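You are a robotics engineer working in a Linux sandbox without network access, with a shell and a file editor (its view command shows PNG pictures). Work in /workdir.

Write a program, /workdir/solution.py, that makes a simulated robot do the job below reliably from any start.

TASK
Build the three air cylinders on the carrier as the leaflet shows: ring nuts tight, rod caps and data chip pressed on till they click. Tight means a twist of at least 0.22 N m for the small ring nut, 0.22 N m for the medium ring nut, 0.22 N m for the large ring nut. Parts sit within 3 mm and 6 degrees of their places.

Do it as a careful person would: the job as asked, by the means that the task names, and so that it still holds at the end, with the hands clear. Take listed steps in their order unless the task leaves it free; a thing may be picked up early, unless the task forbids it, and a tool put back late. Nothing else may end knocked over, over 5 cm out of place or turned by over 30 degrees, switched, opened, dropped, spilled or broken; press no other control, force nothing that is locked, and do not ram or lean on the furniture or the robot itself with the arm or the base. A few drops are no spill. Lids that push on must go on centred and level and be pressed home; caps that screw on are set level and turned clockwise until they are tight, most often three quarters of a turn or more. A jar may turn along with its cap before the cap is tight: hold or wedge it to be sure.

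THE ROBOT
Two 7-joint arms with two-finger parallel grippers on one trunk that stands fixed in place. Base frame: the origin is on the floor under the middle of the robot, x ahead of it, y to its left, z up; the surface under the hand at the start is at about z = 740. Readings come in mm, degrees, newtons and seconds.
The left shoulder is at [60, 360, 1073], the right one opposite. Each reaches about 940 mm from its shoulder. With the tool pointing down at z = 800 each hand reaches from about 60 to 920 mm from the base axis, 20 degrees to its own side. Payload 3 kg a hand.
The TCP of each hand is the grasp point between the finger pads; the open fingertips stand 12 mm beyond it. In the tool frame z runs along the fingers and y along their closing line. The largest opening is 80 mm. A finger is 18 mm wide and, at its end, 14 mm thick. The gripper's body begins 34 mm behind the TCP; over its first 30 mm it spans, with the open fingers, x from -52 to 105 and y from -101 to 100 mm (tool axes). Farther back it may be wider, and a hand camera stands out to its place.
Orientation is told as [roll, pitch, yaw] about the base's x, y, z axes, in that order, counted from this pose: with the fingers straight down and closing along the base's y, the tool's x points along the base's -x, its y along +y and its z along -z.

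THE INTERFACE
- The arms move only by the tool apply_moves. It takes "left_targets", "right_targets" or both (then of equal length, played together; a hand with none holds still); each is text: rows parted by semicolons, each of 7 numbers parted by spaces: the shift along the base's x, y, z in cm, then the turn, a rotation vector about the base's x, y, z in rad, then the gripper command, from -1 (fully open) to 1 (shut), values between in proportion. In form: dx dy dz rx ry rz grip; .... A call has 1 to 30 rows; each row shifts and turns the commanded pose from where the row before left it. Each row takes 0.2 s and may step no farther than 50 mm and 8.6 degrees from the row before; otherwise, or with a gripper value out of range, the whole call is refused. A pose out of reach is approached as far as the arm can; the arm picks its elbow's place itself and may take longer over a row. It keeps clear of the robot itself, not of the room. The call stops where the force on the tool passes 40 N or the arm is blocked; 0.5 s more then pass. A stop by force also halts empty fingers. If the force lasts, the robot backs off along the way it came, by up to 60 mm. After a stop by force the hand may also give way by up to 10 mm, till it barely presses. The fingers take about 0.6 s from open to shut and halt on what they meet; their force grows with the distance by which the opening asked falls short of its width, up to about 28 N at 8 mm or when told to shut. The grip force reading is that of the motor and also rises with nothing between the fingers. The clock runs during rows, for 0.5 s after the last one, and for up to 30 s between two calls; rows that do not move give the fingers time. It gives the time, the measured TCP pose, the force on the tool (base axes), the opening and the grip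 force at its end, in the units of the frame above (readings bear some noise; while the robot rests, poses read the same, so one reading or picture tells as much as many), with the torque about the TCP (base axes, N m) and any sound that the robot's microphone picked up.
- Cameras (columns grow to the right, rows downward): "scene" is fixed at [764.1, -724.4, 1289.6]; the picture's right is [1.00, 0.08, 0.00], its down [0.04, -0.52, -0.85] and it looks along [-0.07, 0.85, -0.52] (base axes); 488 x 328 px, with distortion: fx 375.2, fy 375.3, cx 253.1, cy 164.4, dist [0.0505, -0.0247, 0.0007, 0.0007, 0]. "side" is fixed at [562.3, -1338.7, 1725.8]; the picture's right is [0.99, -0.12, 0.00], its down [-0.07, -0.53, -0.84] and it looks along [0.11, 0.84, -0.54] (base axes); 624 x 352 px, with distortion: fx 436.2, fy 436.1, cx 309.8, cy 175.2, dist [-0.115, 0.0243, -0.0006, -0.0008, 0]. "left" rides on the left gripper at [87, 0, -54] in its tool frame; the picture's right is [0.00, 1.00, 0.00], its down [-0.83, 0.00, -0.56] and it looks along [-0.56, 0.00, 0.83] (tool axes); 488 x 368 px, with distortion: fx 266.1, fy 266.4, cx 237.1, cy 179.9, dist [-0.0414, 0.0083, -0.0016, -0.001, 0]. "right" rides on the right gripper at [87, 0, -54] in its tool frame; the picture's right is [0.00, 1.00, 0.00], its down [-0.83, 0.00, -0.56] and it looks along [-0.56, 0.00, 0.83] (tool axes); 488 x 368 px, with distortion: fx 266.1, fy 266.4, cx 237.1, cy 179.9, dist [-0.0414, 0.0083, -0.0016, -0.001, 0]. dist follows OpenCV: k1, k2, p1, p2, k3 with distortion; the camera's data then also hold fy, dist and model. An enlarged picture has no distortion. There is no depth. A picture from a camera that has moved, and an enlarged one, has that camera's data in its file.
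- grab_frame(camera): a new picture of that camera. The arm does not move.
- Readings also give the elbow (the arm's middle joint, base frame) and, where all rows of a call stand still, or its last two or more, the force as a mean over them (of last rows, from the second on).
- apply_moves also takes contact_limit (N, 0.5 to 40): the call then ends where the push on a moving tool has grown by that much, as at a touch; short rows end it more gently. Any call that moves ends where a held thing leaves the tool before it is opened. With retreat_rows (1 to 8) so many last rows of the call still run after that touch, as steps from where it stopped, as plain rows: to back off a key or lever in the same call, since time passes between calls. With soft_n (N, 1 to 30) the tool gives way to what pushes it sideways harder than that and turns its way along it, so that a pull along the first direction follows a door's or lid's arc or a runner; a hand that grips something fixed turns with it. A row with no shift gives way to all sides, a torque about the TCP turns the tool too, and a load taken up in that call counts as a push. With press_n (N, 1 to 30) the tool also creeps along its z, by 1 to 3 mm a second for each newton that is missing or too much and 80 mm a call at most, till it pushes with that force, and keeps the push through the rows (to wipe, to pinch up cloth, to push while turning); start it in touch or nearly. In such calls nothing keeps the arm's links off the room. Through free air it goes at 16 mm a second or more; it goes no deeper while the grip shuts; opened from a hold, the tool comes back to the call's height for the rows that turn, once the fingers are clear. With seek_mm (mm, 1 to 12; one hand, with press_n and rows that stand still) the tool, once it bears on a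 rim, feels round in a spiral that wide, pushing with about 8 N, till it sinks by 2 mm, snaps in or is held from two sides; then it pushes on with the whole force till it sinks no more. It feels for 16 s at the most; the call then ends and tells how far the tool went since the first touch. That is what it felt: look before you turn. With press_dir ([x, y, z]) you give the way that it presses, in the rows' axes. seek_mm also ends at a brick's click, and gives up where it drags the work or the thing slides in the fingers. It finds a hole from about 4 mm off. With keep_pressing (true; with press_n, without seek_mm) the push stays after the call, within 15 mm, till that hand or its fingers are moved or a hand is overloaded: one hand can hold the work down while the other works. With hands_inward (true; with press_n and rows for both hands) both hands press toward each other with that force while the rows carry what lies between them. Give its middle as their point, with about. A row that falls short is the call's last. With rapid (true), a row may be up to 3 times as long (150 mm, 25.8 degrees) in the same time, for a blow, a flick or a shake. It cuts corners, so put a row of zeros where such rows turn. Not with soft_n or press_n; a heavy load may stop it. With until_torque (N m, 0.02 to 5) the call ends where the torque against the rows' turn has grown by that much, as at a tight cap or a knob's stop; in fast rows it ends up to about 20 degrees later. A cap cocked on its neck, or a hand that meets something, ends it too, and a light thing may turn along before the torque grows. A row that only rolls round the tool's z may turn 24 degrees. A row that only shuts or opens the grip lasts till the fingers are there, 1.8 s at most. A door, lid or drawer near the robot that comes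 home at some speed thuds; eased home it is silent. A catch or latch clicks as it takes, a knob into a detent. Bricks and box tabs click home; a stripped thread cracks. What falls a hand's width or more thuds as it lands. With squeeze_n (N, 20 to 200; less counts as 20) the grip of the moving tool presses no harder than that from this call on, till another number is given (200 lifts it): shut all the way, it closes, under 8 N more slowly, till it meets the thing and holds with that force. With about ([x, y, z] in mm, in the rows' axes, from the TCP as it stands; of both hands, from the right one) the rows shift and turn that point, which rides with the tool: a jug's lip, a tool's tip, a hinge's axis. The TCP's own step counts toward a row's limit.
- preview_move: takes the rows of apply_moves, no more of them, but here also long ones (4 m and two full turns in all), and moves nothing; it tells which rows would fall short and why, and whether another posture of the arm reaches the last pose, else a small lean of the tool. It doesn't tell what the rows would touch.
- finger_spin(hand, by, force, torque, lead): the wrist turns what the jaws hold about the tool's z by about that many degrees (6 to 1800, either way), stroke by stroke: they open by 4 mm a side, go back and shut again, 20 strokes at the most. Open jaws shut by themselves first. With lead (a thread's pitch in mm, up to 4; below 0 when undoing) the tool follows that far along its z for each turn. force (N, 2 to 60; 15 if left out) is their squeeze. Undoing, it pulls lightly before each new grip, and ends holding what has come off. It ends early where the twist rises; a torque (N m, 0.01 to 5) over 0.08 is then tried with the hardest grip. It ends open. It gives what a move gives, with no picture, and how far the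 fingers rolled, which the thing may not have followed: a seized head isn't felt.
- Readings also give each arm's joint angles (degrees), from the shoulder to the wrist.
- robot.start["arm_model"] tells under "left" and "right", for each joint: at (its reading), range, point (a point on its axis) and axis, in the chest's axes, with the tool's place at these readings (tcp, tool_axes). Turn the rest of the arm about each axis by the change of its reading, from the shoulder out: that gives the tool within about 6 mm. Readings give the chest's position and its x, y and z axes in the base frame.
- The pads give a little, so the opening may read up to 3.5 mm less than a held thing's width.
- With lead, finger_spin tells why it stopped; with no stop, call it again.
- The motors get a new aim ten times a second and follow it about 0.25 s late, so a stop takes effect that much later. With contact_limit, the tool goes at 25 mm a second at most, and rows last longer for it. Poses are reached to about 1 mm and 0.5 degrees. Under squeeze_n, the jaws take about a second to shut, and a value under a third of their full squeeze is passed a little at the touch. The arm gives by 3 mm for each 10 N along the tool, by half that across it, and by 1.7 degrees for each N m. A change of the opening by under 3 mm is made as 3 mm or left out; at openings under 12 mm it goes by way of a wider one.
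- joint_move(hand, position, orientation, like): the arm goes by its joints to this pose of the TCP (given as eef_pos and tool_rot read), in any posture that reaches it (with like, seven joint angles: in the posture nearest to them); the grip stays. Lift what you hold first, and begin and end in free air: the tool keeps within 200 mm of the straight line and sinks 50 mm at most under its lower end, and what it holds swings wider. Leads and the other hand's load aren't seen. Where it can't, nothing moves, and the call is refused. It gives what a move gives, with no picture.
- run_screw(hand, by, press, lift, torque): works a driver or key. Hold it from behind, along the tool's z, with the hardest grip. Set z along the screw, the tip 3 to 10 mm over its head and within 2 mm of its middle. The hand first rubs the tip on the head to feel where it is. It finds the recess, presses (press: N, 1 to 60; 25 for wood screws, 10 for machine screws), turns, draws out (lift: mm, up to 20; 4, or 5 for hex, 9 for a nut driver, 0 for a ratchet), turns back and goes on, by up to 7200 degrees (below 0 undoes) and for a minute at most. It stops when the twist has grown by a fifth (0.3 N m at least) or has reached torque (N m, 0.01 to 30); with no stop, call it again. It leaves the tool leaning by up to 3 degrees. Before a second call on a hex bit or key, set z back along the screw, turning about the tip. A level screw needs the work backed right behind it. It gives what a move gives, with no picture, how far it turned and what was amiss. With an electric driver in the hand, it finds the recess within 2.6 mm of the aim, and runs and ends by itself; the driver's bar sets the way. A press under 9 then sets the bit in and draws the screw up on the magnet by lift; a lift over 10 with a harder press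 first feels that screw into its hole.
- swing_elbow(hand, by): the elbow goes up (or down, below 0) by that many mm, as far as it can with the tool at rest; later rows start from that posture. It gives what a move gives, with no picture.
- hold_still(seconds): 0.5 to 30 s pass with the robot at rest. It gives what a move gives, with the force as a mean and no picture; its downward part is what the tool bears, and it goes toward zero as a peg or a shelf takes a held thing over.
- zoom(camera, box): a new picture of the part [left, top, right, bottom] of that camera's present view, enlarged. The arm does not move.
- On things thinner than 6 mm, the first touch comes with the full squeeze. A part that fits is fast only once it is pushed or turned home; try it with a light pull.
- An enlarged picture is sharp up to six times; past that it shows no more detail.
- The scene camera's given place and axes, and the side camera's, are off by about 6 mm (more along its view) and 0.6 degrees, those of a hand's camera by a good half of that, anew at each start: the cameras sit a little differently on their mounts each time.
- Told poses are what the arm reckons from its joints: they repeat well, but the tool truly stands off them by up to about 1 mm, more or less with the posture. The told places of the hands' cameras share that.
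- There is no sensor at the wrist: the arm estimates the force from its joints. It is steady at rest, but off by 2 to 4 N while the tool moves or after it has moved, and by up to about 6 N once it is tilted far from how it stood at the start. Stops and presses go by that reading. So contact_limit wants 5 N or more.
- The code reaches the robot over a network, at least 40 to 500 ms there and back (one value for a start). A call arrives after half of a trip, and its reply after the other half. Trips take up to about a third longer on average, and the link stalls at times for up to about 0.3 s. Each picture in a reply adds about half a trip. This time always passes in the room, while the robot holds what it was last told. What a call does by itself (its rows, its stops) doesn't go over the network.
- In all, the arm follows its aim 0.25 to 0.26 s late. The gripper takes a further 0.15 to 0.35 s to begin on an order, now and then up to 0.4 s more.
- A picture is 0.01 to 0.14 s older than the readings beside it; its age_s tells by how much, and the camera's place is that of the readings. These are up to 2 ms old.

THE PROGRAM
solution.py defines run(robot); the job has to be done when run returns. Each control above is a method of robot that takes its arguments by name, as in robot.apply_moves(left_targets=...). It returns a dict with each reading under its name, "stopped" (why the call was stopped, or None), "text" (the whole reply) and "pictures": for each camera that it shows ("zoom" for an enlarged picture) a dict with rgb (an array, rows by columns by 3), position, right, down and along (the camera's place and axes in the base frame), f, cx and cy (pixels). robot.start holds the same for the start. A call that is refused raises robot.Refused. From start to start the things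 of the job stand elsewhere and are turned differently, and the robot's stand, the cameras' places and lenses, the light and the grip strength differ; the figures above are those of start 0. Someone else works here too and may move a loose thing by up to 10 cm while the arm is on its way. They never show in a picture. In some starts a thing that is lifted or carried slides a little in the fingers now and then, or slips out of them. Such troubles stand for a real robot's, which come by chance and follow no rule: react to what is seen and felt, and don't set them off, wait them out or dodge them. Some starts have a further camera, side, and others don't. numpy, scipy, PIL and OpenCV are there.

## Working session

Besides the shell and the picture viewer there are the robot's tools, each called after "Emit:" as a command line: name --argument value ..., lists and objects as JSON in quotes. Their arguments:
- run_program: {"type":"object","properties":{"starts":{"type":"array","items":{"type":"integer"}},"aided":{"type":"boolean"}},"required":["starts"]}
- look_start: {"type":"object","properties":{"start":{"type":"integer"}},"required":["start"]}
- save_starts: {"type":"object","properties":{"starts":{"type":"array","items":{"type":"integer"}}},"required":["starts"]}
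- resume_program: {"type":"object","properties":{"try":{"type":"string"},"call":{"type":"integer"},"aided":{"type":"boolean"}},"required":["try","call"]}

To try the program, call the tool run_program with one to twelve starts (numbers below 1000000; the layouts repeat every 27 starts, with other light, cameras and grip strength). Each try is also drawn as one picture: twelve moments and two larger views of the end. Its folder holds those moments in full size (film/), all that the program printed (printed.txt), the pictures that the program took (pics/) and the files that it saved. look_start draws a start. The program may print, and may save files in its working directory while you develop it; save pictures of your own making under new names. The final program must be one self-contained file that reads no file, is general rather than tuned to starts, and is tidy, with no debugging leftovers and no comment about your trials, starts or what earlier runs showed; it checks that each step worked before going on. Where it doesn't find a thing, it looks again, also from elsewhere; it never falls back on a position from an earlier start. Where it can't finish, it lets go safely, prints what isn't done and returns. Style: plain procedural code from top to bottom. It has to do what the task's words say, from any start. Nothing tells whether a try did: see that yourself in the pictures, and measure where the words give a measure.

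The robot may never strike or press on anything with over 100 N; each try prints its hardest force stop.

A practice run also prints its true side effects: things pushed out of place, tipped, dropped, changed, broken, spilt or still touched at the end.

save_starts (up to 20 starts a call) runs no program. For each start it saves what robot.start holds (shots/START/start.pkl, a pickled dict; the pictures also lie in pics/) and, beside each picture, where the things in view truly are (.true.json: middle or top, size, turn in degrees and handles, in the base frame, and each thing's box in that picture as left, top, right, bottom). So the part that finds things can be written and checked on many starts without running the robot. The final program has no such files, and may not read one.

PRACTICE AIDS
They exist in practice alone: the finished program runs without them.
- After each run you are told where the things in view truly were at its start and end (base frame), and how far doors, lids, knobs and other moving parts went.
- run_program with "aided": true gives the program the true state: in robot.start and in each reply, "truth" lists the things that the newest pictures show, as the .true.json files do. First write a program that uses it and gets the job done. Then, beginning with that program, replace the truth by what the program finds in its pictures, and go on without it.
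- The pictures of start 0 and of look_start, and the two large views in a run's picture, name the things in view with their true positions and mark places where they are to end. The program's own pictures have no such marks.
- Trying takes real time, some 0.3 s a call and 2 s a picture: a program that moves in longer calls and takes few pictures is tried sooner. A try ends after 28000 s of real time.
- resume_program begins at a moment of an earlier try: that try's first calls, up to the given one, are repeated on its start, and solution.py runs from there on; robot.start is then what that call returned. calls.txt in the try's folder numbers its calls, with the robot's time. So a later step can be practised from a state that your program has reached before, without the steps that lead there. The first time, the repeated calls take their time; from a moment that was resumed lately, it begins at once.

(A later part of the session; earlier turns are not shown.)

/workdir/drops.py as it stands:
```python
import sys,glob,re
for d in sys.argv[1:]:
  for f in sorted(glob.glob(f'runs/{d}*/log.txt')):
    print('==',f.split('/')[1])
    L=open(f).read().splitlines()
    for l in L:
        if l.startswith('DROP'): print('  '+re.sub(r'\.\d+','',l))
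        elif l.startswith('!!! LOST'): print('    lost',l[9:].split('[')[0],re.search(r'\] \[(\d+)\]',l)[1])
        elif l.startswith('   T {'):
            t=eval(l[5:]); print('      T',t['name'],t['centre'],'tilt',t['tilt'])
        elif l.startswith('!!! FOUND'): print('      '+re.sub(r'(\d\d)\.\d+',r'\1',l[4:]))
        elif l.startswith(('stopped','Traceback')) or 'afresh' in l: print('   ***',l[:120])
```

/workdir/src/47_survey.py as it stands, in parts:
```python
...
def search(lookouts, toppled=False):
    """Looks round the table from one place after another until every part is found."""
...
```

Emit:
run_program --starts '[5,6,7,9,10,12]' --aided true

```text
start 5: the program ran to its end; ended at 1827 s after 847 calls; force stops 0; side effects: none; picture: runs/040_start5/film.png
truly, at the start (base frame, mm): small barrel middle [794.0, 376.0, 771.0], turned -62.0 degrees; small piston middle [572.0, -44.0, 788.0], turned -82.0 degrees; small spring middle [650.0, 547.0, 757.0], turned -107.0 degrees; small guide bush middle [610.0, 401.0, 751.0], turned -118.0 degrees; medium barrel middle [768.0, -74.0, 771.0], turned -136.0 degrees; medium piston middle [586.0, 339.0, 788.0], turned -82.0 degrees; medium spring middle [700.0, -157.0, 757.0], turned -108.0 degrees; medium guide bush middle [715.0, 469.0, 751.0], turned -108.0 degrees; large barrel middle [686.0, -84.0, 771.0], turned -64.0 degrees; large piston middle [696.0, 379.0, 788.0], turned -128.0 degrees; large spring middle [554.0, -158.0, 757.0], turned -94.0 degrees; large guide bush middle [830.0, 445.0, 751.0], turned -112.0 degrees; small ring nut middle [878.0, -47.0, 748.0], turned -58.0 degrees; small rod cap middle [630.0, -216.0, 748.0], turned -67.0 degrees; medium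 ring nut middle [574.0, 527.0, 748.0], turned -104.0 degrees; medium rod cap middle [747.0, -154.0, 748.0], turned -102.0 degrees
truly, at the end (base frame, mm): small barrel middle [766.0, 242.0, 783.0], turned -90.0 degrees; small piston middle [766.0, 241.0, 810.0], turned -53.0 degrees; small spring middle [650.0, 547.0, 757.0], turned -107.0 degrees; small guide bush middle [610.0, 401.0, 751.0], turned -118.0 degrees; medium barrel middle [766.0, 160.0, 783.0], turned -90.0 degrees; medium piston middle [766.0, 159.0, 810.0], turned -83.0 degrees; medium spring middle [766.0, 160.0, 791.0], turned -73.0 degrees; medium guide bush middle [766.0, 159.0, 819.0], turned -142.0 degrees; large barrel middle [766.0, 67.0, 783.0], turned -1.0 degrees; large piston middle [766.0, 67.0, 810.0], turned -117.0 degrees; large spring middle [767.0, 68.0, 791.0], turned 64.0 degrees; large guide bush middle [766.0, 67.0, 819.0], turned -103.0 degrees; small ring nut middle [878.0, -47.0, 748.0], turned -58.0 degrees; small rod cap middle [630.0, -216.0, 748.0], turned -67.0 degrees; medium ring nut middle [716.0, 244.0, 760.0], turned -121.0 degrees; medium rod cap middle [747.0, -154.0, 748.0], turned -102.0 degrees
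drops 7 cpu 793
stopped: FAIL small piston the small piston is nowhere to be seen
stopped: FAIL medium ring nut the small piston is nowhere to be seen

start 6: the program ran to its end; ended at 1330 s after 730 calls; force stops 0; side effects: none; picture: runs/040_start6/film.png
truly, at the start (base frame, mm): small barrel middle [814.0, 356.0, 771.0], turned -118.0 degrees; small piston middle [551.0, -28.0, 788.0], turned -89.0 degrees; small spring middle [688.0, 504.0, 757.0], turned -62.0 degrees; small guide bush middle [698.0, 438.0, 751.0], turned -115.0 degrees; medium barrel middle [821.0, -37.0, 771.0], turned -76.0 degrees; medium piston middle [651.0, 302.0, 788.0], turned -116.0 degrees; medium spring middle [780.0, -186.0, 757.0], turned -104.0 degrees; medium guide bush middle [654.0, 365.0, 751.0], turned -70.0 degrees; large barrel middle [726.0, -72.0, 771.0], turned -51.0 degrees; large piston middle [739.0, 366.0, 788.0], turned -79.0 degrees; large spring middle [602.0, -161.0, 757.0], turned -90.0 degrees; large guide bush middle [797.0, 473.0, 751.0], turned -70.0 degrees; small ring nut middle [861.0, -104.0, 748.0], turned -79.0 degrees; small rod cap middle [555.0, -160.0, 748.0], turned -82.0 degrees; medium ring nut middle [621.0, 481.0, 748.0], turned -51.0 degrees; medium rod cap middle [894.0, -219.0, 748.0], turned -58.0 degrees
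truly, at the end (base frame, mm): small barrel middle [766.0, 242.0, 783.0], turned 180.0 degrees; small piston middle [766.0, 242.0, 810.0], turned -54.0 degrees; small spring middle [766.0, 240.0, 791.0], turned -146.0 degrees; small guide bush middle [766.0, 241.0, 819.0], turned -77.0 degrees; medium barrel middle [766.0, 160.0, 783.0], turned -91.0 degrees; medium piston middle [766.0, 160.0, 810.0], turned 37.0 degrees; medium spring middle [765.0, 160.0, 791.0], turned -55.0 degrees; medium guide bush middle [766.0, 160.0, 819.0], turned -62.0 degrees; large barrel middle [766.0, 68.0, 783.0], turned 0.0 degrees; large piston middle [766.0, 67.0, 810.0], turned -67.0 degrees; large spring middle [765.0, 67.0, 791.0], turned -63.0 degrees; large guide bush middle [765.0, 67.0, 819.0], turned -79.0 degrees; small ring nut middle [611.0, 118.0, 748.0], turned -50.0 degrees; small rod cap middle [555.0, -160.0, 748.0], turned -82.0 degrees; medium ring nut middle [766.0, 160.0, 813.0], turned -82.0 degrees; medium rod cap middle [766.0, 160.0, 858.0], turned 21.0 degrees
drops 5 cpu 258
stopped: FAIL large guide bush the large guide bush is nowhere to be seen
stopped: FAIL small ring nut the large guide bush is nowhere to be seen

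start 7: the program ran to its end; ended at 1964 s after 734 calls; force stops 0; side effects: none; picture: runs/040_start7/film.png
truly, at the start (base frame, mm): small barrel middle [803.0, 373.0, 771.0], turned -98.0 degrees; small piston middle [642.0, 23.0, 788.0], turned -58.0 degrees; small spring middle [642.0, 428.0, 757.0], turned -70.0 degrees; small guide bush middle [623.0, 374.0, 751.0], turned -84.0 degrees; medium barrel middle [838.0, -85.0, 771.0], turned -92.0 degrees; medium piston middle [554.0, 237.0, 788.0], turned -68.0 degrees; medium spring middle [753.0, -30.0, 757.0], turned -122.0 degrees; medium guide bush middle [738.0, 454.0, 751.0], turned -78.0 degrees; large barrel middle [685.0, -50.0, 771.0], turned -78.0 degrees; large piston middle [734.0, 364.0, 788.0], turned -122.0 degrees; large spring middle [620.0, -186.0, 757.0], turned -66.0 degrees; large guide bush middle [812.0, 458.0, 751.0], turned -116.0 degrees; small ring nut middle [772.0, -137.0, 748.0], turned -109.0 degrees; small rod cap middle [574.0, -156.0, 748.0], turned -104.0 degrees; medium ring nut middle [621.0, 563.0, 748.0], turned -52.0 degrees; medium rod cap middle [802.0, -218.0, 748.0], turned -103.0 degrees
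truly, at the end (base frame, mm): small barrel middle [766.0, 241.0, 783.0], turned -90.0 degrees; small piston middle [767.0, 241.0, 810.0], turned -142.0 degrees; small spring middle [767.0, 243.0, 791.0], turned -116.0 degrees; small guide bush middle [695.0, 267.0, 756.0], turned -88.0 degrees; medium barrel middle [766.0, 159.0, 783.0], turned 90.0 degrees; medium piston middle [817.0, 192.0, 758.0], turned -84.0 degrees; medium spring middle [753.0, -30.0, 757.0], turned -122.0 degrees; medium guide bush middle [738.0, 454.0, 751.0], turned -78.0 degrees; large barrel middle [766.0, 67.0, 783.0], turned -90.0 degrees; large piston middle [766.0, 67.0, 810.0], turned -110.0 degrees; large spring middle [766.0, 67.0, 791.0], turned -25.0 degrees; large guide bush middle [766.0, 67.0, 819.0], turned -124.0 degrees; small ring nut middle [772.0, -137.0, 748.0], turned -109.0 degrees; small rod cap middle [574.0, -156.0, 748.0], turned -104.0 degrees; medium ring nut middle [621.0, 563.0, 748.0], turned -52.0 degrees; medium rod cap middle [802.0, -218.0, 748.0], turned -103.0 degrees
drops 7 cpu 1020
stopped: FAIL medium piston there is no room to set the medium piston down
stopped: FAIL small guide bush the medium piston is nowhere to be seen
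stopped: FAIL large guide bush the medium piston is nowhere to be seen

start 9: the program ran to its end; ended at 1667 s after 856 calls; force stops 2, the hardest at 40 N; side effects: none; picture: runs/040_start9/film.png
truly, at the start (base frame, mm): small barrel middle [855.0, 377.0, 771.0], turned -107.0 degrees; small piston middle [629.0, 12.0, 788.0], turned -59.0 degrees; small spring middle [631.0, 464.0, 757.0], turned -57.0 degrees; small guide bush middle [701.0, 484.0, 751.0], turned -57.0 degrees; medium barrel middle [780.0, -70.0, 771.0], turned -92.0 degrees; medium piston middle [620.0, 374.0, 788.0], turned -116.0 degrees; medium spring middle [616.0, -41.0, 757.0], turned -115.0 degrees; medium guide bush middle [777.0, 467.0, 751.0], turned -105.0 degrees; large barrel middle [684.0, -52.0, 771.0], turned -102.0 degrees; large piston middle [582.0, 303.0, 788.0], turned -59.0 degrees; large spring middle [643.0, -159.0, 757.0], turned -115.0 degrees; large guide bush middle [734.0, 378.0, 751.0], turned -85.0 degrees; small ring nut middle [886.0, -146.0, 748.0], turned -65.0 degrees; small rod cap middle [701.0, -132.0, 748.0], turned -124.0 degrees; medium ring nut middle [627.0, 570.0, 748.0], turned -75.0 degrees; medium rod cap middle [695.0, -173.0, 748.0], turned -66.0 degrees
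truly, at the end (base frame, mm): small barrel middle [766.0, 242.0, 783.0], turned -91.0 degrees; small piston middle [766.0, 242.0, 810.0], turned -94.0 degrees; small spring middle [766.0, 241.0, 791.0], turned 178.0 degrees; small guide bush middle [766.0, 242.0, 819.0], turned 32.0 degrees; medium barrel middle [766.0, 160.0, 783.0], turned -90.0 degrees; medium piston middle [820.0, 196.0, 758.0], turned -36.0 degrees; medium spring middle [616.0, -41.0, 757.0], turned -115.0 degrees; medium guide bush middle [777.0, 467.0, 751.0], turned -105.0 degrees; large barrel middle [766.0, 68.0, 783.0], turned -90.0 degrees; large piston middle [766.0, 67.0, 810.0], turned 104.0 degrees; large spring middle [765.0, 67.0, 791.0], turned 19.0 degrees; large guide bush middle [766.0, 67.0, 819.0], turned -59.0 degrees; small ring nut middle [766.0, 242.0, 813.0], turned -32.0 degrees; small rod cap middle [766.0, 242.0, 858.0], turned 68.0 degrees; medium ring nut middle [627.0, 570.0, 748.0], turned -75.0 degrees; medium rod cap middle [695.0, -173.0, 748.0], turned -66.0 degrees
drops 12 cpu 406
stopped: FAIL medium piston neither hand can get at the medium piston
stopped: FAIL large ring nut the large ring nut is nowhere to be seen

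start 10: the program ran to its end; ended at 2107 s after 883 calls; force stops 1, the hardest at 40 N; side effects: cyl medium piston on the floor; picture: runs/040_start10/film.png
truly, at the start (base frame, mm): small barrel middle [784.0, 334.0, 771.0], turned -105.0 degrees; small piston middle [645.0, 49.0, 788.0], turned -69.0 degrees; small spring middle [799.0, 580.0, 757.0], turned -66.0 degrees; small guide bush middle [561.0, 391.0, 751.0], turned -87.0 degrees; medium barrel middle [804.0, -62.0, 771.0], turned -110.0 degrees; medium piston middle [561.0, 305.0, 788.0], turned -103.0 degrees; medium spring middle [809.0, -189.0, 757.0], turned -84.0 degrees; medium guide bush middle [724.0, 450.0, 751.0], turned -105.0 degrees; large barrel middle [730.0, -95.0, 771.0], turned -82.0 degrees; large piston middle [725.0, 337.0, 788.0], turned -85.0 degrees; large spring middle [546.0, -136.0, 757.0], turned -86.0 degrees; large guide bush middle [808.0, 436.0, 751.0], turned -81.0 degrees; small ring nut middle [905.0, -140.0, 748.0], turned -103.0 degrees; small rod cap middle [641.0, -159.0, 748.0], turned -54.0 degrees; medium ring nut middle [603.0, 540.0, 748.0], turned -109.0 degrees; medium rod cap middle [839.0, -275.0, 748.0], turned -75.0 degrees
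truly, at the end (base frame, mm): small barrel middle [766.0, 243.0, 783.0], turned -90.0 degrees; small piston middle [766.0, 243.0, 810.0], turned -45.0 degrees; small spring middle [799.0, 580.0, 757.0], turned -66.0 degrees; small guide bush middle [561.0, 391.0, 751.0], turned -87.0 degrees; medium barrel middle [766.0, 161.0, 783.0], turned 90.0 degrees; medium piston middle [479.0, 263.0, 11.0], turned -63.0 degrees; medium spring middle [809.0, -189.0, 757.0], turned -84.0 degrees; medium guide bush middle [724.0, 450.0, 751.0], turned -105.0 degrees; large barrel middle [766.0, 69.0, 783.0], turned -1.0 degrees; large piston middle [766.0, 69.0, 810.0], turned -86.0 degrees; large spring middle [765.0, 68.0, 791.0], turned -56.0 degrees; large guide bush middle [765.0, 68.0, 819.0], turned -90.0 degrees; small ring nut middle [905.0, -140.0, 748.0], turned -103.0 degrees; small rod cap middle [641.0, -159.0, 748.0], turned -54.0 degrees; medium ring nut middle [603.0, 540.0, 748.0], turned -109.0 degrees; medium rod cap middle [839.0, -275.0, 748.0], turned -75.0 degrees
drops 9 cpu 793
stopped: FAIL data chip the data chip does not click on
stopped: FAIL small piston the small piston is nowhere to be seen
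stopped: FAIL medium piston the medium piston is nowhere to be seen

start 12: the program ran to its end; ended at 1752 s after 724 calls; force stops 0; side effects: cyl large barrel on the floor; picture: runs/040_start12/film.png
truly, at the start (base frame, mm): small barrel middle [822.0, 388.0, 771.0], turned -62.0 degrees; small piston middle [642.0, 32.0, 788.0], turned -99.0 degrees; small spring middle [666.0, 518.0, 757.0], turned -57.0 degrees; small guide bush middle [655.0, 430.0, 751.0], turned -125.0 degrees; medium barrel middle [838.0, -38.0, 771.0], turned -77.0 degrees; medium piston middle [591.0, 275.0, 788.0], turned -118.0 degrees; medium spring middle [637.0, -94.0, 757.0], turned -72.0 degrees; medium guide bush middle [750.0, 463.0, 751.0], turned -83.0 degrees; large barrel middle [702.0, -77.0, 771.0], turned -104.0 degrees; large piston middle [662.0, 306.0, 788.0], turned -56.0 degrees; large spring middle [616.0, -181.0, 757.0], turned -69.0 degrees; large guide bush middle [847.0, 465.0, 751.0], turned -127.0 degrees; small ring nut middle [773.0, -109.0, 748.0], turned -75.0 degrees; small rod cap middle [726.0, -173.0, 748.0], turned -70.0 degrees; medium ring nut middle [606.0, 521.0, 748.0], turned -103.0 degrees; medium rod cap middle [846.0, -271.0, 748.0], turned -54.0 degrees
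truly, at the end (base frame, mm): small barrel middle [769.0, 212.0, 776.0], turned -1.0 degrees; small piston middle [642.0, 32.0, 788.0], turned -99.0 degrees; small spring middle [666.0, 518.0, 757.0], turned -57.0 degrees; small guide bush middle [655.0, 430.0, 751.0], turned -125.0 degrees; medium barrel middle [766.0, 160.0, 783.0], turned -90.0 degrees; medium piston middle [766.0, 159.0, 810.0], turned -99.0 degrees; medium spring middle [764.0, 158.0, 791.0], turned -43.0 degrees; medium guide bush middle [750.0, 463.0, 751.0], turned -83.0 degrees; large barrel middle [292.0, 18.0, 24.0], turned -162.0 degrees; large piston middle [662.0, 306.0, 788.0], turned -56.0 degrees; large spring middle [616.0, -181.0, 757.0], turned -69.0 degrees; large guide bush middle [847.0, 465.0, 751.0], turned -127.0 degrees; small ring nut middle [773.0, -109.0, 748.0], turned -75.0 degrees; small rod cap middle [726.0, -173.0, 748.0], turned -70.0 degrees; medium ring nut middle [606.0, 521.0, 748.0], turned -103.0 degrees; medium rod cap middle [846.0, -271.0, 748.0], turned -54.0 degrees
drops 5 cpu 532
stopped: FAIL data chip neither hand can get at the data chip
stopped: FAIL small barrel the small barrel could not be fitted
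stopped: FAIL large barrel the large barrel is nowhere to be seen
stopped: FAIL medium spring the medium spring is nowhere to be seen
```

```bash
cd /workdir; python3 drops.py 040 | cut -c1-100 | sed 's/  */ /g' | awk '/^==/{print "";print;next} /^ DROP/{printf "\n%s",$0;next} {printf " |%s",$0}' | sed 's/\.0//g' | cut -c1-420
```

```text
== 040_start10

 DROP data chip row 7 of 10 [720 203 770] | lost data chip 60 | FOUND data chip [721 202 762 ] [ 07 -03 -1. ] | lost data chip 92 | FOUND data chip [608 164 749] [-0.76 -0.65 0. ] | lost data chip 117 | FOUND data chip [595 174 748] [ 0. -0. 1.] | *** stopped: FAIL data chip the data chip does not click on
 DROP medium barrel row 8 of 22 [676 91 862 ] | lost medium barrel 205 | T medium barrel [592, -53, 760] tilt 91 | FOUND medium barrel [592 -52 760] [ 0.46 0.89 -02] | lost medium barrel 234 | T medium barrel [590, -74, 771] tilt 0 | FOUND medium barrel [590 -73 771] [-0. -0. 1.] | lost medium barrel 249 | T medium barrel [551, -36, 771] tilt 0 | FOUND medium barrel [551 -35 771] [-0. -0. 1.]
 DROP large barrel row 4 of 13 [748 38 778] | lost large barrel 305 | T large barrel [733, -23, 776] tilt 16 | FOUND large barrel [733 -22 775] [ 09 -0.26 0.96]
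 DROP small piston row 15 of 18 [765 242 826] | lost small piston 370 | T small piston [766, 243, 810] tilt 0 | *** stopped: FAIL small piston the small piston is nowhere to be seen
 DROP medium piston row 12 of 18 [765 160 840] | lost medium piston 499 | T medium piston [531, 248, 747] tilt 89 | *** stopped: FAIL medium piston the medium piston is nowhere to be seen
 DROP large spring row 8 of 21 [694 1 825] | lost large spring 645 | T medium piston [479, 263, 11] tilt 97 | T large spring [664, -17, 757] tilt 0 | FOUND large spring [664 -16 756] [-0. -0. 1.]
 DROP large guide bush row 20 of 29 [741 92 883] | lost large guide bush 676 | T medium piston [479, 263, 11] tilt 97 | T large guide bush [693, 137, 758] tilt 27 | FOUND large guide bush [692 137 758] [-0.46 -0. 0.89]
 DROP large ring nut row 8 of 23 [691 -38 808] | lost large ring nut 743 | T medium piston [479, 263, 11] tilt 97 | FOUND large ring nut [666 -79 748] [ 0. -0. 1.]
 DROP large rod cap row 19 of 32 [699 144 835] | lost large rod cap 808 | T medium piston [479, 263, 11] tilt 97 | FOUND large rod cap [633 153 748] [-0. 0. -1.] | lost large rod cap 831 | T medium piston [479, 263, 11] tilt 97 | FOUND large rod cap [602 151 752] [ 0.96 -0.29 0. ] | lost large rod cap 855 | T medium piston [479, 263, 11] tilt 97 | FOUND large rod cap [579 154 748] [-0. -0. 1.]
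== 040_start12

 DROP data chip row 12 of 16 [721 201 770] | lost data chip 61 | FOUND data chip [772 243 761] [ 1. 06 -04] | *** stopped: FAIL data chip neither hand can get at the data chip
 DROP small barrel row 9 of 13 [804 342 776] | lost small barrel 85 | T small barrel [841, 329, 757] tilt 91 | FOUND small barrel [841 329 757] [ 0.32 -0.95 -02] | lost small barrel 111 | T small barrel [554, 127, 771] tilt 0 | FOUND small barrel [554 126 771] [-0. -0. 1.] | *** the small barrel does not go in; taking it afresh | *** the small barrel does not go in; taking it afresh | *** the small barrel does not go
 DROP large barrel row 4 of 13 [752 38 779] | lost large barrel 393 | T small barrel [769, 212, 776] tilt 90 | T large barrel [732, -23, 776] tilt 15 | FOUND large barrel [732 -23 776] [-03 -0.25 0.97] | lost large barrel 433 | T small barrel [769, 212, 776] tilt 90 | T large barrel [289, -39, 44] tilt 159 | *** stopped: FAIL large barrel the large barrel is nowhere to be seen
 DROP medium piston row 10 of 17 [762 160 837 ] | lost medium piston 563 | T small barrel [769, 212, 776] tilt 90 | T medium piston [722, 173, 800] tilt 0 | T large barrel [292, 18, 24] tilt 91 | FOUND medium piston [722 172 800] [-0. 0. 1.]
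 DROP medium spring row 18 of 21 [766 159 870] | lost medium spring 620 | T small barrel [769, 212, 776] tilt 90 | T medium spring [764, 158, 791] tilt 0 | T large barrel [292, 18, 24] tilt 91 | *** stopped: FAIL medium spring the medium spring is nowhere to be seen
== 040_start5

 DROP data chip row 15 of 17 [722 199 771] | lost data chip 57 | FOUND data chip [721 201 764] [-07 03 1. ] | lost medium barrel 146 | T medium barrel [613, 62, 771] tilt 0 | FOUND medium barrel [613 60 772. ] [-0. 0. 1.]
 DROP large barrel row 7 of 16 [737 50 787] | lost large barrel 177 | T large barrel [673, 24, 777] tilt 17 | FOUND large barrel [674 23 778] [-0.3 0.1 0.95]
 DROP small piston row 20 of 23 [766 240 827 ] | lost small piston 236 | T small piston [766, 241, 810] tilt 0 | *** stopped: FAIL small piston the small piston is nowhere to be seen | lost large piston 384 | T large piston [605, 212, 788] tilt 0 | FOUND large piston [605 211 789. ] [-0. 0. 1.]
 DROP large spring row 14 of 22 [756 57 885] | lost large spring 449 | T large spring [720, 21, 769] tilt 0 | FOUND large spring [721 20 770 ] [ 0. 0. -1.] | lost large spring 476 | T large spring [627, -3, 752] tilt 90 | FOUND large spring [627 -3.68 753] [ 0.38 -0.92 -0. ] | lost large spring 502 | T large spring [611, 18, 757] tilt 180 | FOUND large spring [611 17 757 ] [ 0. -0. 1.] | lost medium guide bush 535 | 
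 DROP large guide bush row 17 of 29 [709 131 852 ] | lost large guide bush 568 | T large spring [767, 68, 791] tilt 180 | T large guide bush [684, 168, 754] tilt 9 | FOUND large guide bush [684 167 754] [-0.16 -0. 0.99]
 DROP medium ring nut row 17 of 26 [750 189 885] | lost medium ring nut 620 | T large spring [767, 68, 791] tilt 180 | T medium ring nut [716, 244, 760] tilt 0 | *** stopped: FAIL medium ring nut the small piston is nowhere to be seen
 DROP large ring nut row 11 of 20 [739 49 884] | lost large ring nut 768 | T large spring [767, 68, 791] tilt 180 | FOUND large ring nut [707 20 757] [-0.26 -0.17 0.95]
== 040_start6

 DROP medium piston row 7 of 16 [734 175 842. ] | lost medium piston 178 | T medium piston [629, 179, 751] tilt 97 | FOUND medium piston [630 178 752] [-0.96 -0.26 -0.11]
 DROP small spring row 7 of 22 [687 330 796] | lost small spring 254 | T small spring [672, 400, 749] tilt 90 | FOUND small spring [669 403 750] [-0.47 -0.88 -0. ] | lost small spring 290 | T small spring [566, 388, 757] tilt 180 | FOUND small spring [566 390 757] [-0. 0. 1.]
 DROP small guide bush row 15 of 19 [765 242. 871] | lost small guide bush 377 | T small spring [766, 240, 791] tilt 180 | T small guide bush [641, 435, 753] tilt 116 | FOUND small guide bush [628 392 754] [ 0.66 0.61 -0.44] | lost small guide bush 421 | T small spring [766, 240, 791] tilt 180 | T small guide bush [631, 381, 751] tilt 0 | FOUND small guide bush [631 383 751] [-0. -0. 1.]
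 DROP large guide bush row 20 of 30 [767 68 871] | lost large guide bush 478 | T small spring [766, 240, 791] tilt 180 | T large guide bush [766, 69, 860] tilt 9 | *** stopped: FAIL large guide bush the large guide bush is nowhere to be seen
 DROP small ring nut row 11 of 27 [649 160 783] | lost small ring nut 578 | T small spring [766, 240, 791] tilt 180 | T large guide bush [766, 69, 860] tilt 9 | T small ring nut [611, 118, 748] tilt 0 | *** stopped: FAIL small ring nut the large guide bush is nowhere to be seen
== 040_start7

 DROP data chip row 5 of 12 [719 200 780] | lost data chip 60 | FOUND data chip [690 165 748] [ 0. -0. 1.]
 DROP small barrel row 9 of 12 [765 242 772] | lost small barrel 97 | T small barrel [766, 242, 783] tilt 0 | FOUND small barrel [766 243 783] [-01 0. 1. ] | lost medium barrel 146 | T medium barrel [593, 21, 771] tilt 0 | FOUND medium barrel [593 20 770] [ 0. -0. 1.]
 DROP large barrel row 9 of 12 [765 70 771] | lost large barrel 186 | T large barrel [766, 68, 783] tilt 0 | FOUND large barrel [766 69 783] [-01 -02 1. ]
 DROP small piston row 6 of 19 [685 182 790] | lost small piston 226 | T small piston [581, 142, 749] tilt 95 | FOUND small piston [581 143 748] [-0.99 0.1 -09] | lost small piston 305 | T small piston [599, 133, 749] tilt 95 | FOUND small piston [598 134 748] [-0.92 0.39 -09] | lost small piston 342 | T small piston [625, 112, 788] tilt 0 | FOUND small piston [625 112 787] [-0. -0. 1.]
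 DROP medium piston row 13 of 17 [766 161 826] | lost medium piston 376 | T medium piston [817, 188, 758] tilt 105 | FOUND medium piston [816 189 759] [ 0.9 -0.36 -0.26] | *** stopped: FAIL medium piston there is no room to set the medium piston down
 DROP small guide bush row 10 of 18 [754 247 882] | lost small guide bush 466 | T small guide bush [695, 267, 756] tilt 59 | T medium piston [817, 192, 758] tilt 105 | *** stopped: FAIL small guide bush the medium piston is nowhere to be seen
 DROP large guide bush row 20 of 29 [768 67 870] | lost large guide bush 600 | T small guide bush [695, 267, 756] tilt 59 | T medium piston [817, 192, 758] tilt 105 | T large guide bush [766, 67, 819] tilt 0 | *** stopped: FAIL large guide bush the medium piston is nowhere to be seen
== 040_start9

 DROP small barrel row 6 of 13 [767 243 783] | lost small barrel 80 | T small barrel [805, 356, 757] tilt 91 | FOUND small barrel [805 356 756] [ 0.18 0.98 -02]
 DROP medium barrel row 8 of 13 [764 159 777 ] | lost medium barrel 146 | T medium barrel [754, 155, 791] tilt 0 | FOUND medium barrel [754 155 790] [-0. 0. 1.]
 DROP large barrel row 7 of 12 [766 67 777] | lost large barrel 184 | T large barrel [757, 54, 791] tilt 0 | FOUND large barrel [757 54 790] [-0. 0. 1.]
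 DROP small piston row 12 of 20 [754 235 839] | lost small piston 221 | T small piston [607, 203, 749] tilt 95 | FOUND small piston [607 203 748] [-1. 0. -09]
 DROP medium piston row 13 of 19 [766 160 840] | lost medium piston 281 | T medium piston [820, 196, 758] tilt 105 | FOUND medium piston [970 245 775 ] [ 0.68 -0.19 0.71] | *** stopped: FAIL medium piston neither hand can get at the medium piston
 DROP large piston row 12 of 21 [745 93 844] | lost large piston 332 | T medium piston [820, 196, 758] tilt 105 | T large piston [634, 141, 755] tilt 98 | FOUND large piston [634 141 754] [-0.99 -0. -0.15]
 DROP small spring row 11 of 20 [749 269 885] | lost small spring 389 | T small spring [778, 330, 749] tilt 90 | T medium piston [820, 196, 758] tilt 105 | FOUND small spring [859 516 750] [-0.93 0.37 04]
 DROP large spring row 7 of 19 [727 -5 842 ] | lost large spring 444 | T small spring [765, 241, 791] tilt 180 | T medium piston [820, 196, 758] tilt 105 | T large spring [694, -54, 752] tilt 90 | FOUND large spring [696 -53 751] [-0.93 -0.36 -0. ] | lost large spring 495 | T small spring [765, 241, 791] tilt 180 | T medium piston [820, 196, 758] tilt 105 | T large spring [625, 65, 757] tilt 0 | FOUND large spring [6
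 DROP small guide bush row 17 of 21 [766 243 871] | lost small guide bush 530 | T small spring [765, 241, 791] tilt 180 | T small guide bush [733, 350, 755] tilt 41 | T medium piston [820, 196, 758] tilt 105 | FOUND small guide bush [732 350 756] [-02 -0.66 0.75]
 DROP large guide bush row 13 of 27 [678 133 812 ] | lost large guide bush 587 | T small spring [765, 241, 791] tilt 180 | T medium piston [820, 196, 758] tilt 105 | T large guide bush [650, 162, 751] tilt 0 | FOUND large guide bush [650 161 750] [-0. -0. 1.]
 DROP large ring nut row 16 of 20 [766 67 869] | lost large ring nut 680 | T small spring [766, 241, 791] tilt 180 | T medium piston [820, 196, 758] tilt 105 | *** stopped: FAIL large ring nut the large ring nut is nowhere to be seen
 DROP small rod cap row 14 of 25 [721 186 864] | lost small rod cap 805 | T small spring [766, 241, 791] tilt 180 | T medium piston [820, 196, 758] tilt 105 | T small rod cap [625, 135, 749] tilt 90 | FOUND small rod cap [625 134 749] [0.58 0.82 02] | lost small rod cap 830 | T small spring [766, 241, 791] tilt 180 | T medium piston [820, 196, 758] tilt 105 | T small rod cap [608, 113, 748] tilt 0 | FOUND small rod c
```

```bash
cd /workdir && python3 - <<'EOF'
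import glob,re
for f in sorted(glob.glob('runs/0[12]*/log.txt')+glob.glob('runs/03[0-9]*/log.txt')):
    L=open(f).read().splitlines()
    for i,l in enumerate(L):
        if 'slipped out' in l or ('!!! LOST' in l and i and 'left the tool' in ' '.join(L[i-3:i])):
            if '!!! LOST' in l and any('slipped out' in m for m in L[i-2:i]): continue
            lost=next((m for m in L[i:i+3] if m.startswith('!!! LOST')),'')
            pk=next((m for m in L[i::-1] if m.startswith('PICKED')),'')
            stop=next((m for m in L[i:i-5:-1] if m.startswith('!  [')),'')
            last=next((m.split()[0] for m in L[i::-1] if m.startswith(('PICKED','LINED','SPOT','LOW','CENTRED','SET','fit'))),'')
            g=lambda s:(re.search(r'\[(\d+)\] t=([\d.]+) (\[[^\]]*\])',s) or ['']*4)
            a,b=g(pk),g(lost)
            sq=lambda s:re.sub(r'\s+',' ',re.sub(r'\.\d*','',s))
            try: dt=round(float(b[2])-float(a[2]),1); dc=int(b[1])-int(a[1])
            except: dt=dc=None
            print(f.split('/')[1],lost[9:].split('[')[0],'|',pk[7:30],sq(a[3]),'->',sq(b[3]),'calls',dc,'dt',dt,last,re.search(r'row \d+',stop)[0] if 'row' in stop else '')
EOF
```

```text
018_start12 large guide bush  | left large guide bush [ [845 465 780 7 12 ] -> [783 466 788 7 12 ] calls 1 dt 2.7 PICKED row 6
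018_start14 small piston  | left small piston [ 0.4 [616 -90 843 -39 -0] -> [618 -85 933 -38 -0] calls 1 dt 2.3 PICKED row 6
018_start5 large piston  | left large piston [-0.5 [696 377 845 1 -0 ] -> [696 377 962 1 0] calls 1 dt 1.6 PICKED row 5
027_start3  | left small barrel room  [888 346 809 -0 11] ->  calls None dt None PICKED row 4
027_start3  | left small barrel room  [888 346 809 -0 11] ->  calls None dt None PICKED row 5
028_start16 large guide bush  | left large guide bush r [756 373 778 41 -0 ] -> [756 374 862 41 -0 ] calls 1 dt 2.4 PICKED row 4
028_start17 medium barrel  | left medium barrel room [864 9 808 -23 32 ] -> [608 138 852 -82 29] calls 2 dt 5.4 PICKED row 22
028_start21 large guide bush  | left large guide bush r [790 376 778 25 0] -> [779 231 913 13 0] calls 1 dt 3.3 PICKED row 11
028_start22 small piston  | left small piston room  [550 -25 842 -38 0 ] -> [669 121 932 -17 -0] calls 1 dt 3.6 PICKED row 12
028_start23 small ring nut  | left small ring nut roo [688 -73 775 -34 0] -> [763 241 906 -0 1 ] calls 1 dt 5.2 PICKED row 5
028_start3 medium barrel  | right medium barrel roo [802 -48 807 30 11] -> [ 470 499 1019 0 -0] calls 2 dt 6.0 PICKED row 18
031_start15 medium rod cap  | left medium rod cap roo [629 167 771 -18 -0] -> [630 164 771 -19 -0] calls 41 dt 90.4 SET row 5
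031_start23 small guide bush  | left small guide bush r [645 456 778 9 -0] -> [633 385 798 6 0] calls 1 dt 2.1 PICKED row 6
031_start23 small ring nut  | right small ring nut ro [ 798 -154 774 15 -0] -> [ 470 499 1019 0 -0] calls 2 dt 2.9 PICKED row 8
031_start23 small ring nut  | right small ring nut ro [ 703 -151 776 -22 -0] -> [ 470 499 1019 0 -0] calls 2 dt 2.4 PICKED row 7
031_start24 medium guide bush  | left medium guide bush  [621 405 777 52 0] -> [618 316 789 33 0] calls 1 dt 2.2 PICKED row 6
031_start24 medium guide bush  | left medium guide bush  [608 361 778 0 0 ] -> [649 239 796 0 -0] calls 1 dt 2.8 PICKED row 9
031_start24 large ring nut  | left large ring nut roo [614 75 776 -27 0] -> [675 71 867 -7 -0] calls 1 dt 2.5 PICKED row 8
031_start25 small piston  | left small piston room  [645 137 843 -20 0] -> [677 209 885 -6 -0] calls 1 dt 2.5 PICKED row 7
031_start25 small rod cap  | left small rod cap room [ 565 -212 772 -48 -0] -> [679 138 830 -11 -0] calls 1 dt 5.6 PICKED row 20
031_start3 medium piston  | left medium piston room [632 305 843 -5 -0 ] -> [663 212 879 -1 0] calls 1 dt 3.3 PICKED row 8
036_start30 small barrel  | left small barrel room  [887 346 810 1 12 ] -> [865 391 845 4 12 ] calls 2 dt 3.0 SPOT row 5
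036_start30 medium guide bush  | left small guide bush r [647 448 779 10 0 ] -> [711 461 779 11 0] calls 18 dt 30.2 LOW row 5
036_start30 medium ring nut  | left medium ring nut ro [648 588 777 23 0] -> [635 487 789 17 0] calls 1 dt 3.0 PICKED row 7
036_start35 medium barrel  | left medium barrel room [571 -72 812 -37 -0] -> [605 -31 879 -24 0] calls 1 dt 2.8 PICKED row 6
036_start35 large ring nut  | left large ring nut roo [ 632 -153 775 -39 0] -> [626 -81 787 -26 0] calls 1 dt 2.2 PICKED row 6
036_start39 large guide bush  | left medium guide bush  [749 464 777 11 -0] -> [847 465 777 10 0] calls 19 dt 30.0 LOW row 5
036_start39 medium ring nut  | left medium ring nut ro [621 164 775 -16 0 ] -> [686 161 877 -4 0] calls 1 dt 2.3 PICKED row 8
036_start39 small rod cap  | left small rod cap room [ 665 -105 770 -35 -0] -> [696 153 843 -8 0] calls 1 dt 4.3 PICKED row 16
038_start50 medium spring  | left medium spring room [619 -45 787 -63 -0 ] -> [634 58 799 -31 0] calls 1 dt 2.9 PICKED row 7
038_start50 small guide bush  | left small guide bush r [645 457 777 11 0 ] -> [637 431 790 10 0] calls 1 dt 2.0 PICKED row 3
038_start50 large guide bush  | left large guide bush r [790 435 777 8 -0] -> [715 115 879 1 0 ] calls 1 dt 6.4 PICKED row 22
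038_start50 large rod cap  | left large rod cap room [771 526 772 15 -0] -> [682 172 837 3 -0] calls 1 dt 6.3 PICKED row 22
```

```bash
cd /workdir && L=runs/040_start9/log.txt; grep -n -A22 'DROP medium piston' $L | cut -c1-200; grep -n -A24 'DROP small spring' $L | cut -c1-200;  grep -n -A14 'DROP small guide' runs/040_start6/log.txt | cut -c1-200
```

```text
174:DROP medium piston row 13 of 19 [766.84 160.11 840.32]
175-the medium piston was let fall; looking for it
176-!!! LOST medium piston [766.84 160.11 840.32] [281] t=495.1 [768.1 159.9 928.5   0.1  -0.2] F=[-2.4, -1.6, -0.1] M=[0.22, -0.32, 0.19] j=[22, 43, -9, 77, 7, 61, 12] w=26.5 gf=0.1 stops so far: 2, 
177-== state lost281 at call 281
178-   T {'name': 'medium piston', 'centre': [820.0, 196.0, 758.0], 'size': [31.0, 31.0, 96.0], 'yaw': -36.0, 'tilt': 105, 'foot_top_z': [729.0, 787.0]}
179-   ident [286] medium piston at [702. 152. 751.] -> medium piston 0.35 [703.36 153.55 751.28] tilt 97
180-   ident [287] medium piston at [702. 178. 751.] -> medium piston 0.24 [714.97 197.32 787.92] tilt 0
181-   ident [288] medium piston at [702. 128. 751.] -> medium piston 0.27 [687.54 110.2  787.92] tilt 0
182-   ident [289] medium piston at [902.  82. 788.] -> medium piston 0.55 [900.4   70.74 787.92] tilt 0
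183-   ident [290] medium piston at [960. 298. 788.] -> medium piston 0.52 [954.47 289.91 751.28] tilt 97
184-   ident [293] medium piston at [922. 152. 751.] -> medium piston 0.56 [921.59 155.95 751.28] tilt 97
185-   ident [294] medium piston at [935. 205. 751.] -> medium piston 0.63 [938.86 219.05 751.28] tilt 97
186-   ident [295] medium piston at [930. 180. 751.] -> medium piston 0.55 [921.65 156.18 751.28] tilt 97
187-   ident [296] medium piston at [965. 310. 788.] -> medium piston 0.54 [959.76 308.6  751.28] tilt 97
188-   ident [297] medium piston at [975. 345. 788.] -> medium piston 0.57 [967.73 337.57 751.28] tilt 97
189-   ident [298] medium piston at [978. 378. 788.] -> medium piston 0.52 [978.36 376.17 751.28] tilt 97
190-   ident [301] medium piston at [702.  50. 751.] -> medium piston 0.50 [712.93  50.41 751.28] tilt 97
191-   ident [302] medium piston at [908. 100. 751.] -> medium piston 0.30 [906.22 101.34 751.28] tilt 97
192-   ident [303] medium piston at [930. 180. 751.] -> medium piston 0.45 [903.76 189.16 784.53] tilt 129
193-   ident [304] medium piston at [975. 345. 788.] -> medium piston 0.48 [971.87 333.13 777.74] tilt 43
194-   ident [305] medium piston at [960. 312. 788.] -> medium piston 0.44 [938.72 306.05 788.7 ] tilt 151
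195-   ident [306] medium piston at [695.  85. 788.] -> medium piston 0.47 [712.85  65.14 751.28] tilt 97
196-   ident [309] medium piston at [732. 295. 751.] -> medium piston 0.48 [730.55 295.04 751.28] tilt 97
259:DROP small spring row 11 of 20 [749.24 269.89 885.68]
260-the small spring was let fall; looking for it
261-!!! LOST small spring [749.24 269.89 885.68] [389] t=744.5 [749.6 269.8 919.6   1.9   0. ] F=[0.1, -0.1, -1.6] M=[0.21, -0.07, -0.19] j=[18, 36, -13, 91, 9, 54, 4] w=32.4 gf=0.0 heard: thud | stop
262-== state lost389 at call 389
263-   T {'name': 'small spring', 'centre': [778.0, 330.0, 749.0], 'size': [19.0, 19.0, 34.0], 'yaw': 66.0, 'tilt': 90, 'foot_top_z': [736.0, 763.0]}
264-   T {'name': 'medium piston', 'centre': [820.0, 196.0, 758.0], 'size': [31.0, 31.0, 96.0], 'yaw': -36.0, 'tilt': 105, 'foot_top_z': [729.0, 787.0]}
265-!! [391] moved small spring [778. 330. 749.] -> [859. 517. 749.] {'size': [19.0, 19.0, 34.0], 'yaw': -114.0, 'tilt': 90, 'foot_top_z': [736.0, 762.0]}
266-   fit 95 large guide bush sup=0.94 pos=[734.58 377.96 739.92] d=[ 0.19 -0.07  0.  ] tilt=[-0. -0.] yaw=-160.8
267-   ident [395] small spring at [862. 518. 749.] -> small spring 0.80 [858.23 518.72 748.97] tilt 90
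268-   ident [396] small spring at [712. 400. 756.] -> small spring 0.12 [709.97 399.77 756.02] tilt 0
269-   ident [397] small spring at [745. 348. 756.] -> small spring 0.13 [742.61 346.24 756.02] tilt 0
270-   ident [398] small spring at [765. 370. 749.] -> small spring 0.13 [743.   346.47 756.02] tilt 0
271-   ident [399] small spring at [828. 512. 756.] -> small spring 0.30 [846.68 525.12 748.97] tilt 90
272-   ident [402] small spring at [860. 518. 749.] -> small spring 0.88 [859.38 516.99 750.01] tilt 88
273-!! LOOKED ROUND [749.24 269.89 885.68]
274-!!! FOUND small spring [859.38 516.99 750.01] [-0.93  0.37  0.04]
275-   fit 96 small spring (held) sup=1.00 pos=[874.13 510.9  749.43] d=[-0.21 -0.14  0.03] tilt=[-52.66  22.56] yaw=67.6
276-   fit 97 small spring sup=0.43 pos=[874.17 511.45 749.43] d=[-0.31 -0.34 -0.  ] tilt=[-53.32  20.96] yaw=69.3
277-   fit 98 small spring sup=0.64 pos=[874.38 511.86 748.74] d=[ 0.21  0.41 -0.69] tilt=[-53.32  20.96] yaw=69.3
278-   fit 99 small spring (held) sup=0.88 pos=[874.63 511.97 763.97] d=[ 0.36  0.42 -0.27] tilt=[-53.33  20.94] yaw=68.5
279-PICKED left small spring room 15 at 20 [0 0 2] False [-21.71  27.  ] [-13.74   0.13  16.09] [ 0.89 -0.   -0.46] [410] t=772.2 [856.4  519.1  772.   -21.64  27.2 ] F=[1.3, -0.7, -2.5] M=[0.38, 0.03
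280-SPOT left small spring 0 (array([777.61, 585.  , 739.92]), np.float64(-122.59158332523677)) left 8
281-   fit 100 small spring (held) sup=0.90 pos=[778.39 585.4  757.35] d=[ 1.17  1.71 -0.26] tilt=[2.21 3.86] yaw=17.2
282-LETGO left tilt 4 wound -139 bend -14 [417] t=787.3 [ 773.5   578.7   794.1  -122.43  -55.3 ] F=[-0.7, -1.7, 0.6] M=[0.02, -0.13, -0.11] j=[32, 74, -56, 98, -16, 0, -87] w=28.1 gf=0.1 stops so far
283-SET left small spring [778.09 584.61 739.92]
247:DROP small guide bush row 15 of 19 [765.67 242.   871.31]
248-the small guide bush was let fall; looking for it
249-!!! LOST small guide bush [765.67 242.   871.31] [377] t=624.9 [766.4 242.  894.8   1.6  -0.3] F=[-1.8, -0.2, 0.8] M=[0.11, -0.08, -0.18] j=[-8, 43, 23, 84, -19, 56, 21] w=33.1 gf=0.0 heard: thud 
250-== state lost377 at call 377
251-   T {'name': 'small spring', 'centre': [766.0, 240.0, 791.0], 'size': [19.0, 19.0, 34.0], 'yaw': -146.0, 'tilt': 180, 'foot_top_z': [774.0, 807.0]}
252-   T {'name': 'small guide bush', 'centre': [641.0, 435.0, 753.0], 'size': [32.0, 32.0, 22.0], 'yaw': 146.0, 'tilt': 116, 'foot_top_z': [732.0, 775.0]}
253-!! [379] moved small guide bush [641. 435. 753.] -> [633. 394. 753.] {'size': [32.0, 32.0, 22.0], 'yaw': -20.0, 'tilt': 116, 'foot_top_z': [728.0, 778.0]}
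254-   ident [382] small guide bush at [630. 395. 754.] -> small guide bush 0.54 [630.98 393.82 754.25] tilt 116
255-   ident [383] small guide bush at [700. 185. 752.] -> small guide bush 0.14 [722.9  206.48 754.25] tilt 116
256-   ident [386] small guide bush at [ 730. -210.  754.] -> small guide bush 0.35 [ 732.32 -208.06  754.25] tilt 116
257-   ident [389] small guide bush at [628. 392. 754.] -> small guide bush 0.75 [628.25 392.4  754.25] tilt 116
258-!! LOOKED ROUND [765.67 242.   871.31]
259-!!! FOUND small guide bush [628.25 392.4  754.25] [ 0.66  0.61 -0.44]
260-   fit 109 small guide bush sup=0.64 pos=[626.02 389.66 759.06] d=[5.01 3.99 0.  ] tilt=[38.43 34.31] yaw=-138.2
261-   fit 110 medium guide bush sup=0.99 pos=[654.9  367.58 740.96] d=[-0.15 -1.33  0.  ] tilt=[-0. -0.] yaw=-155.2
```

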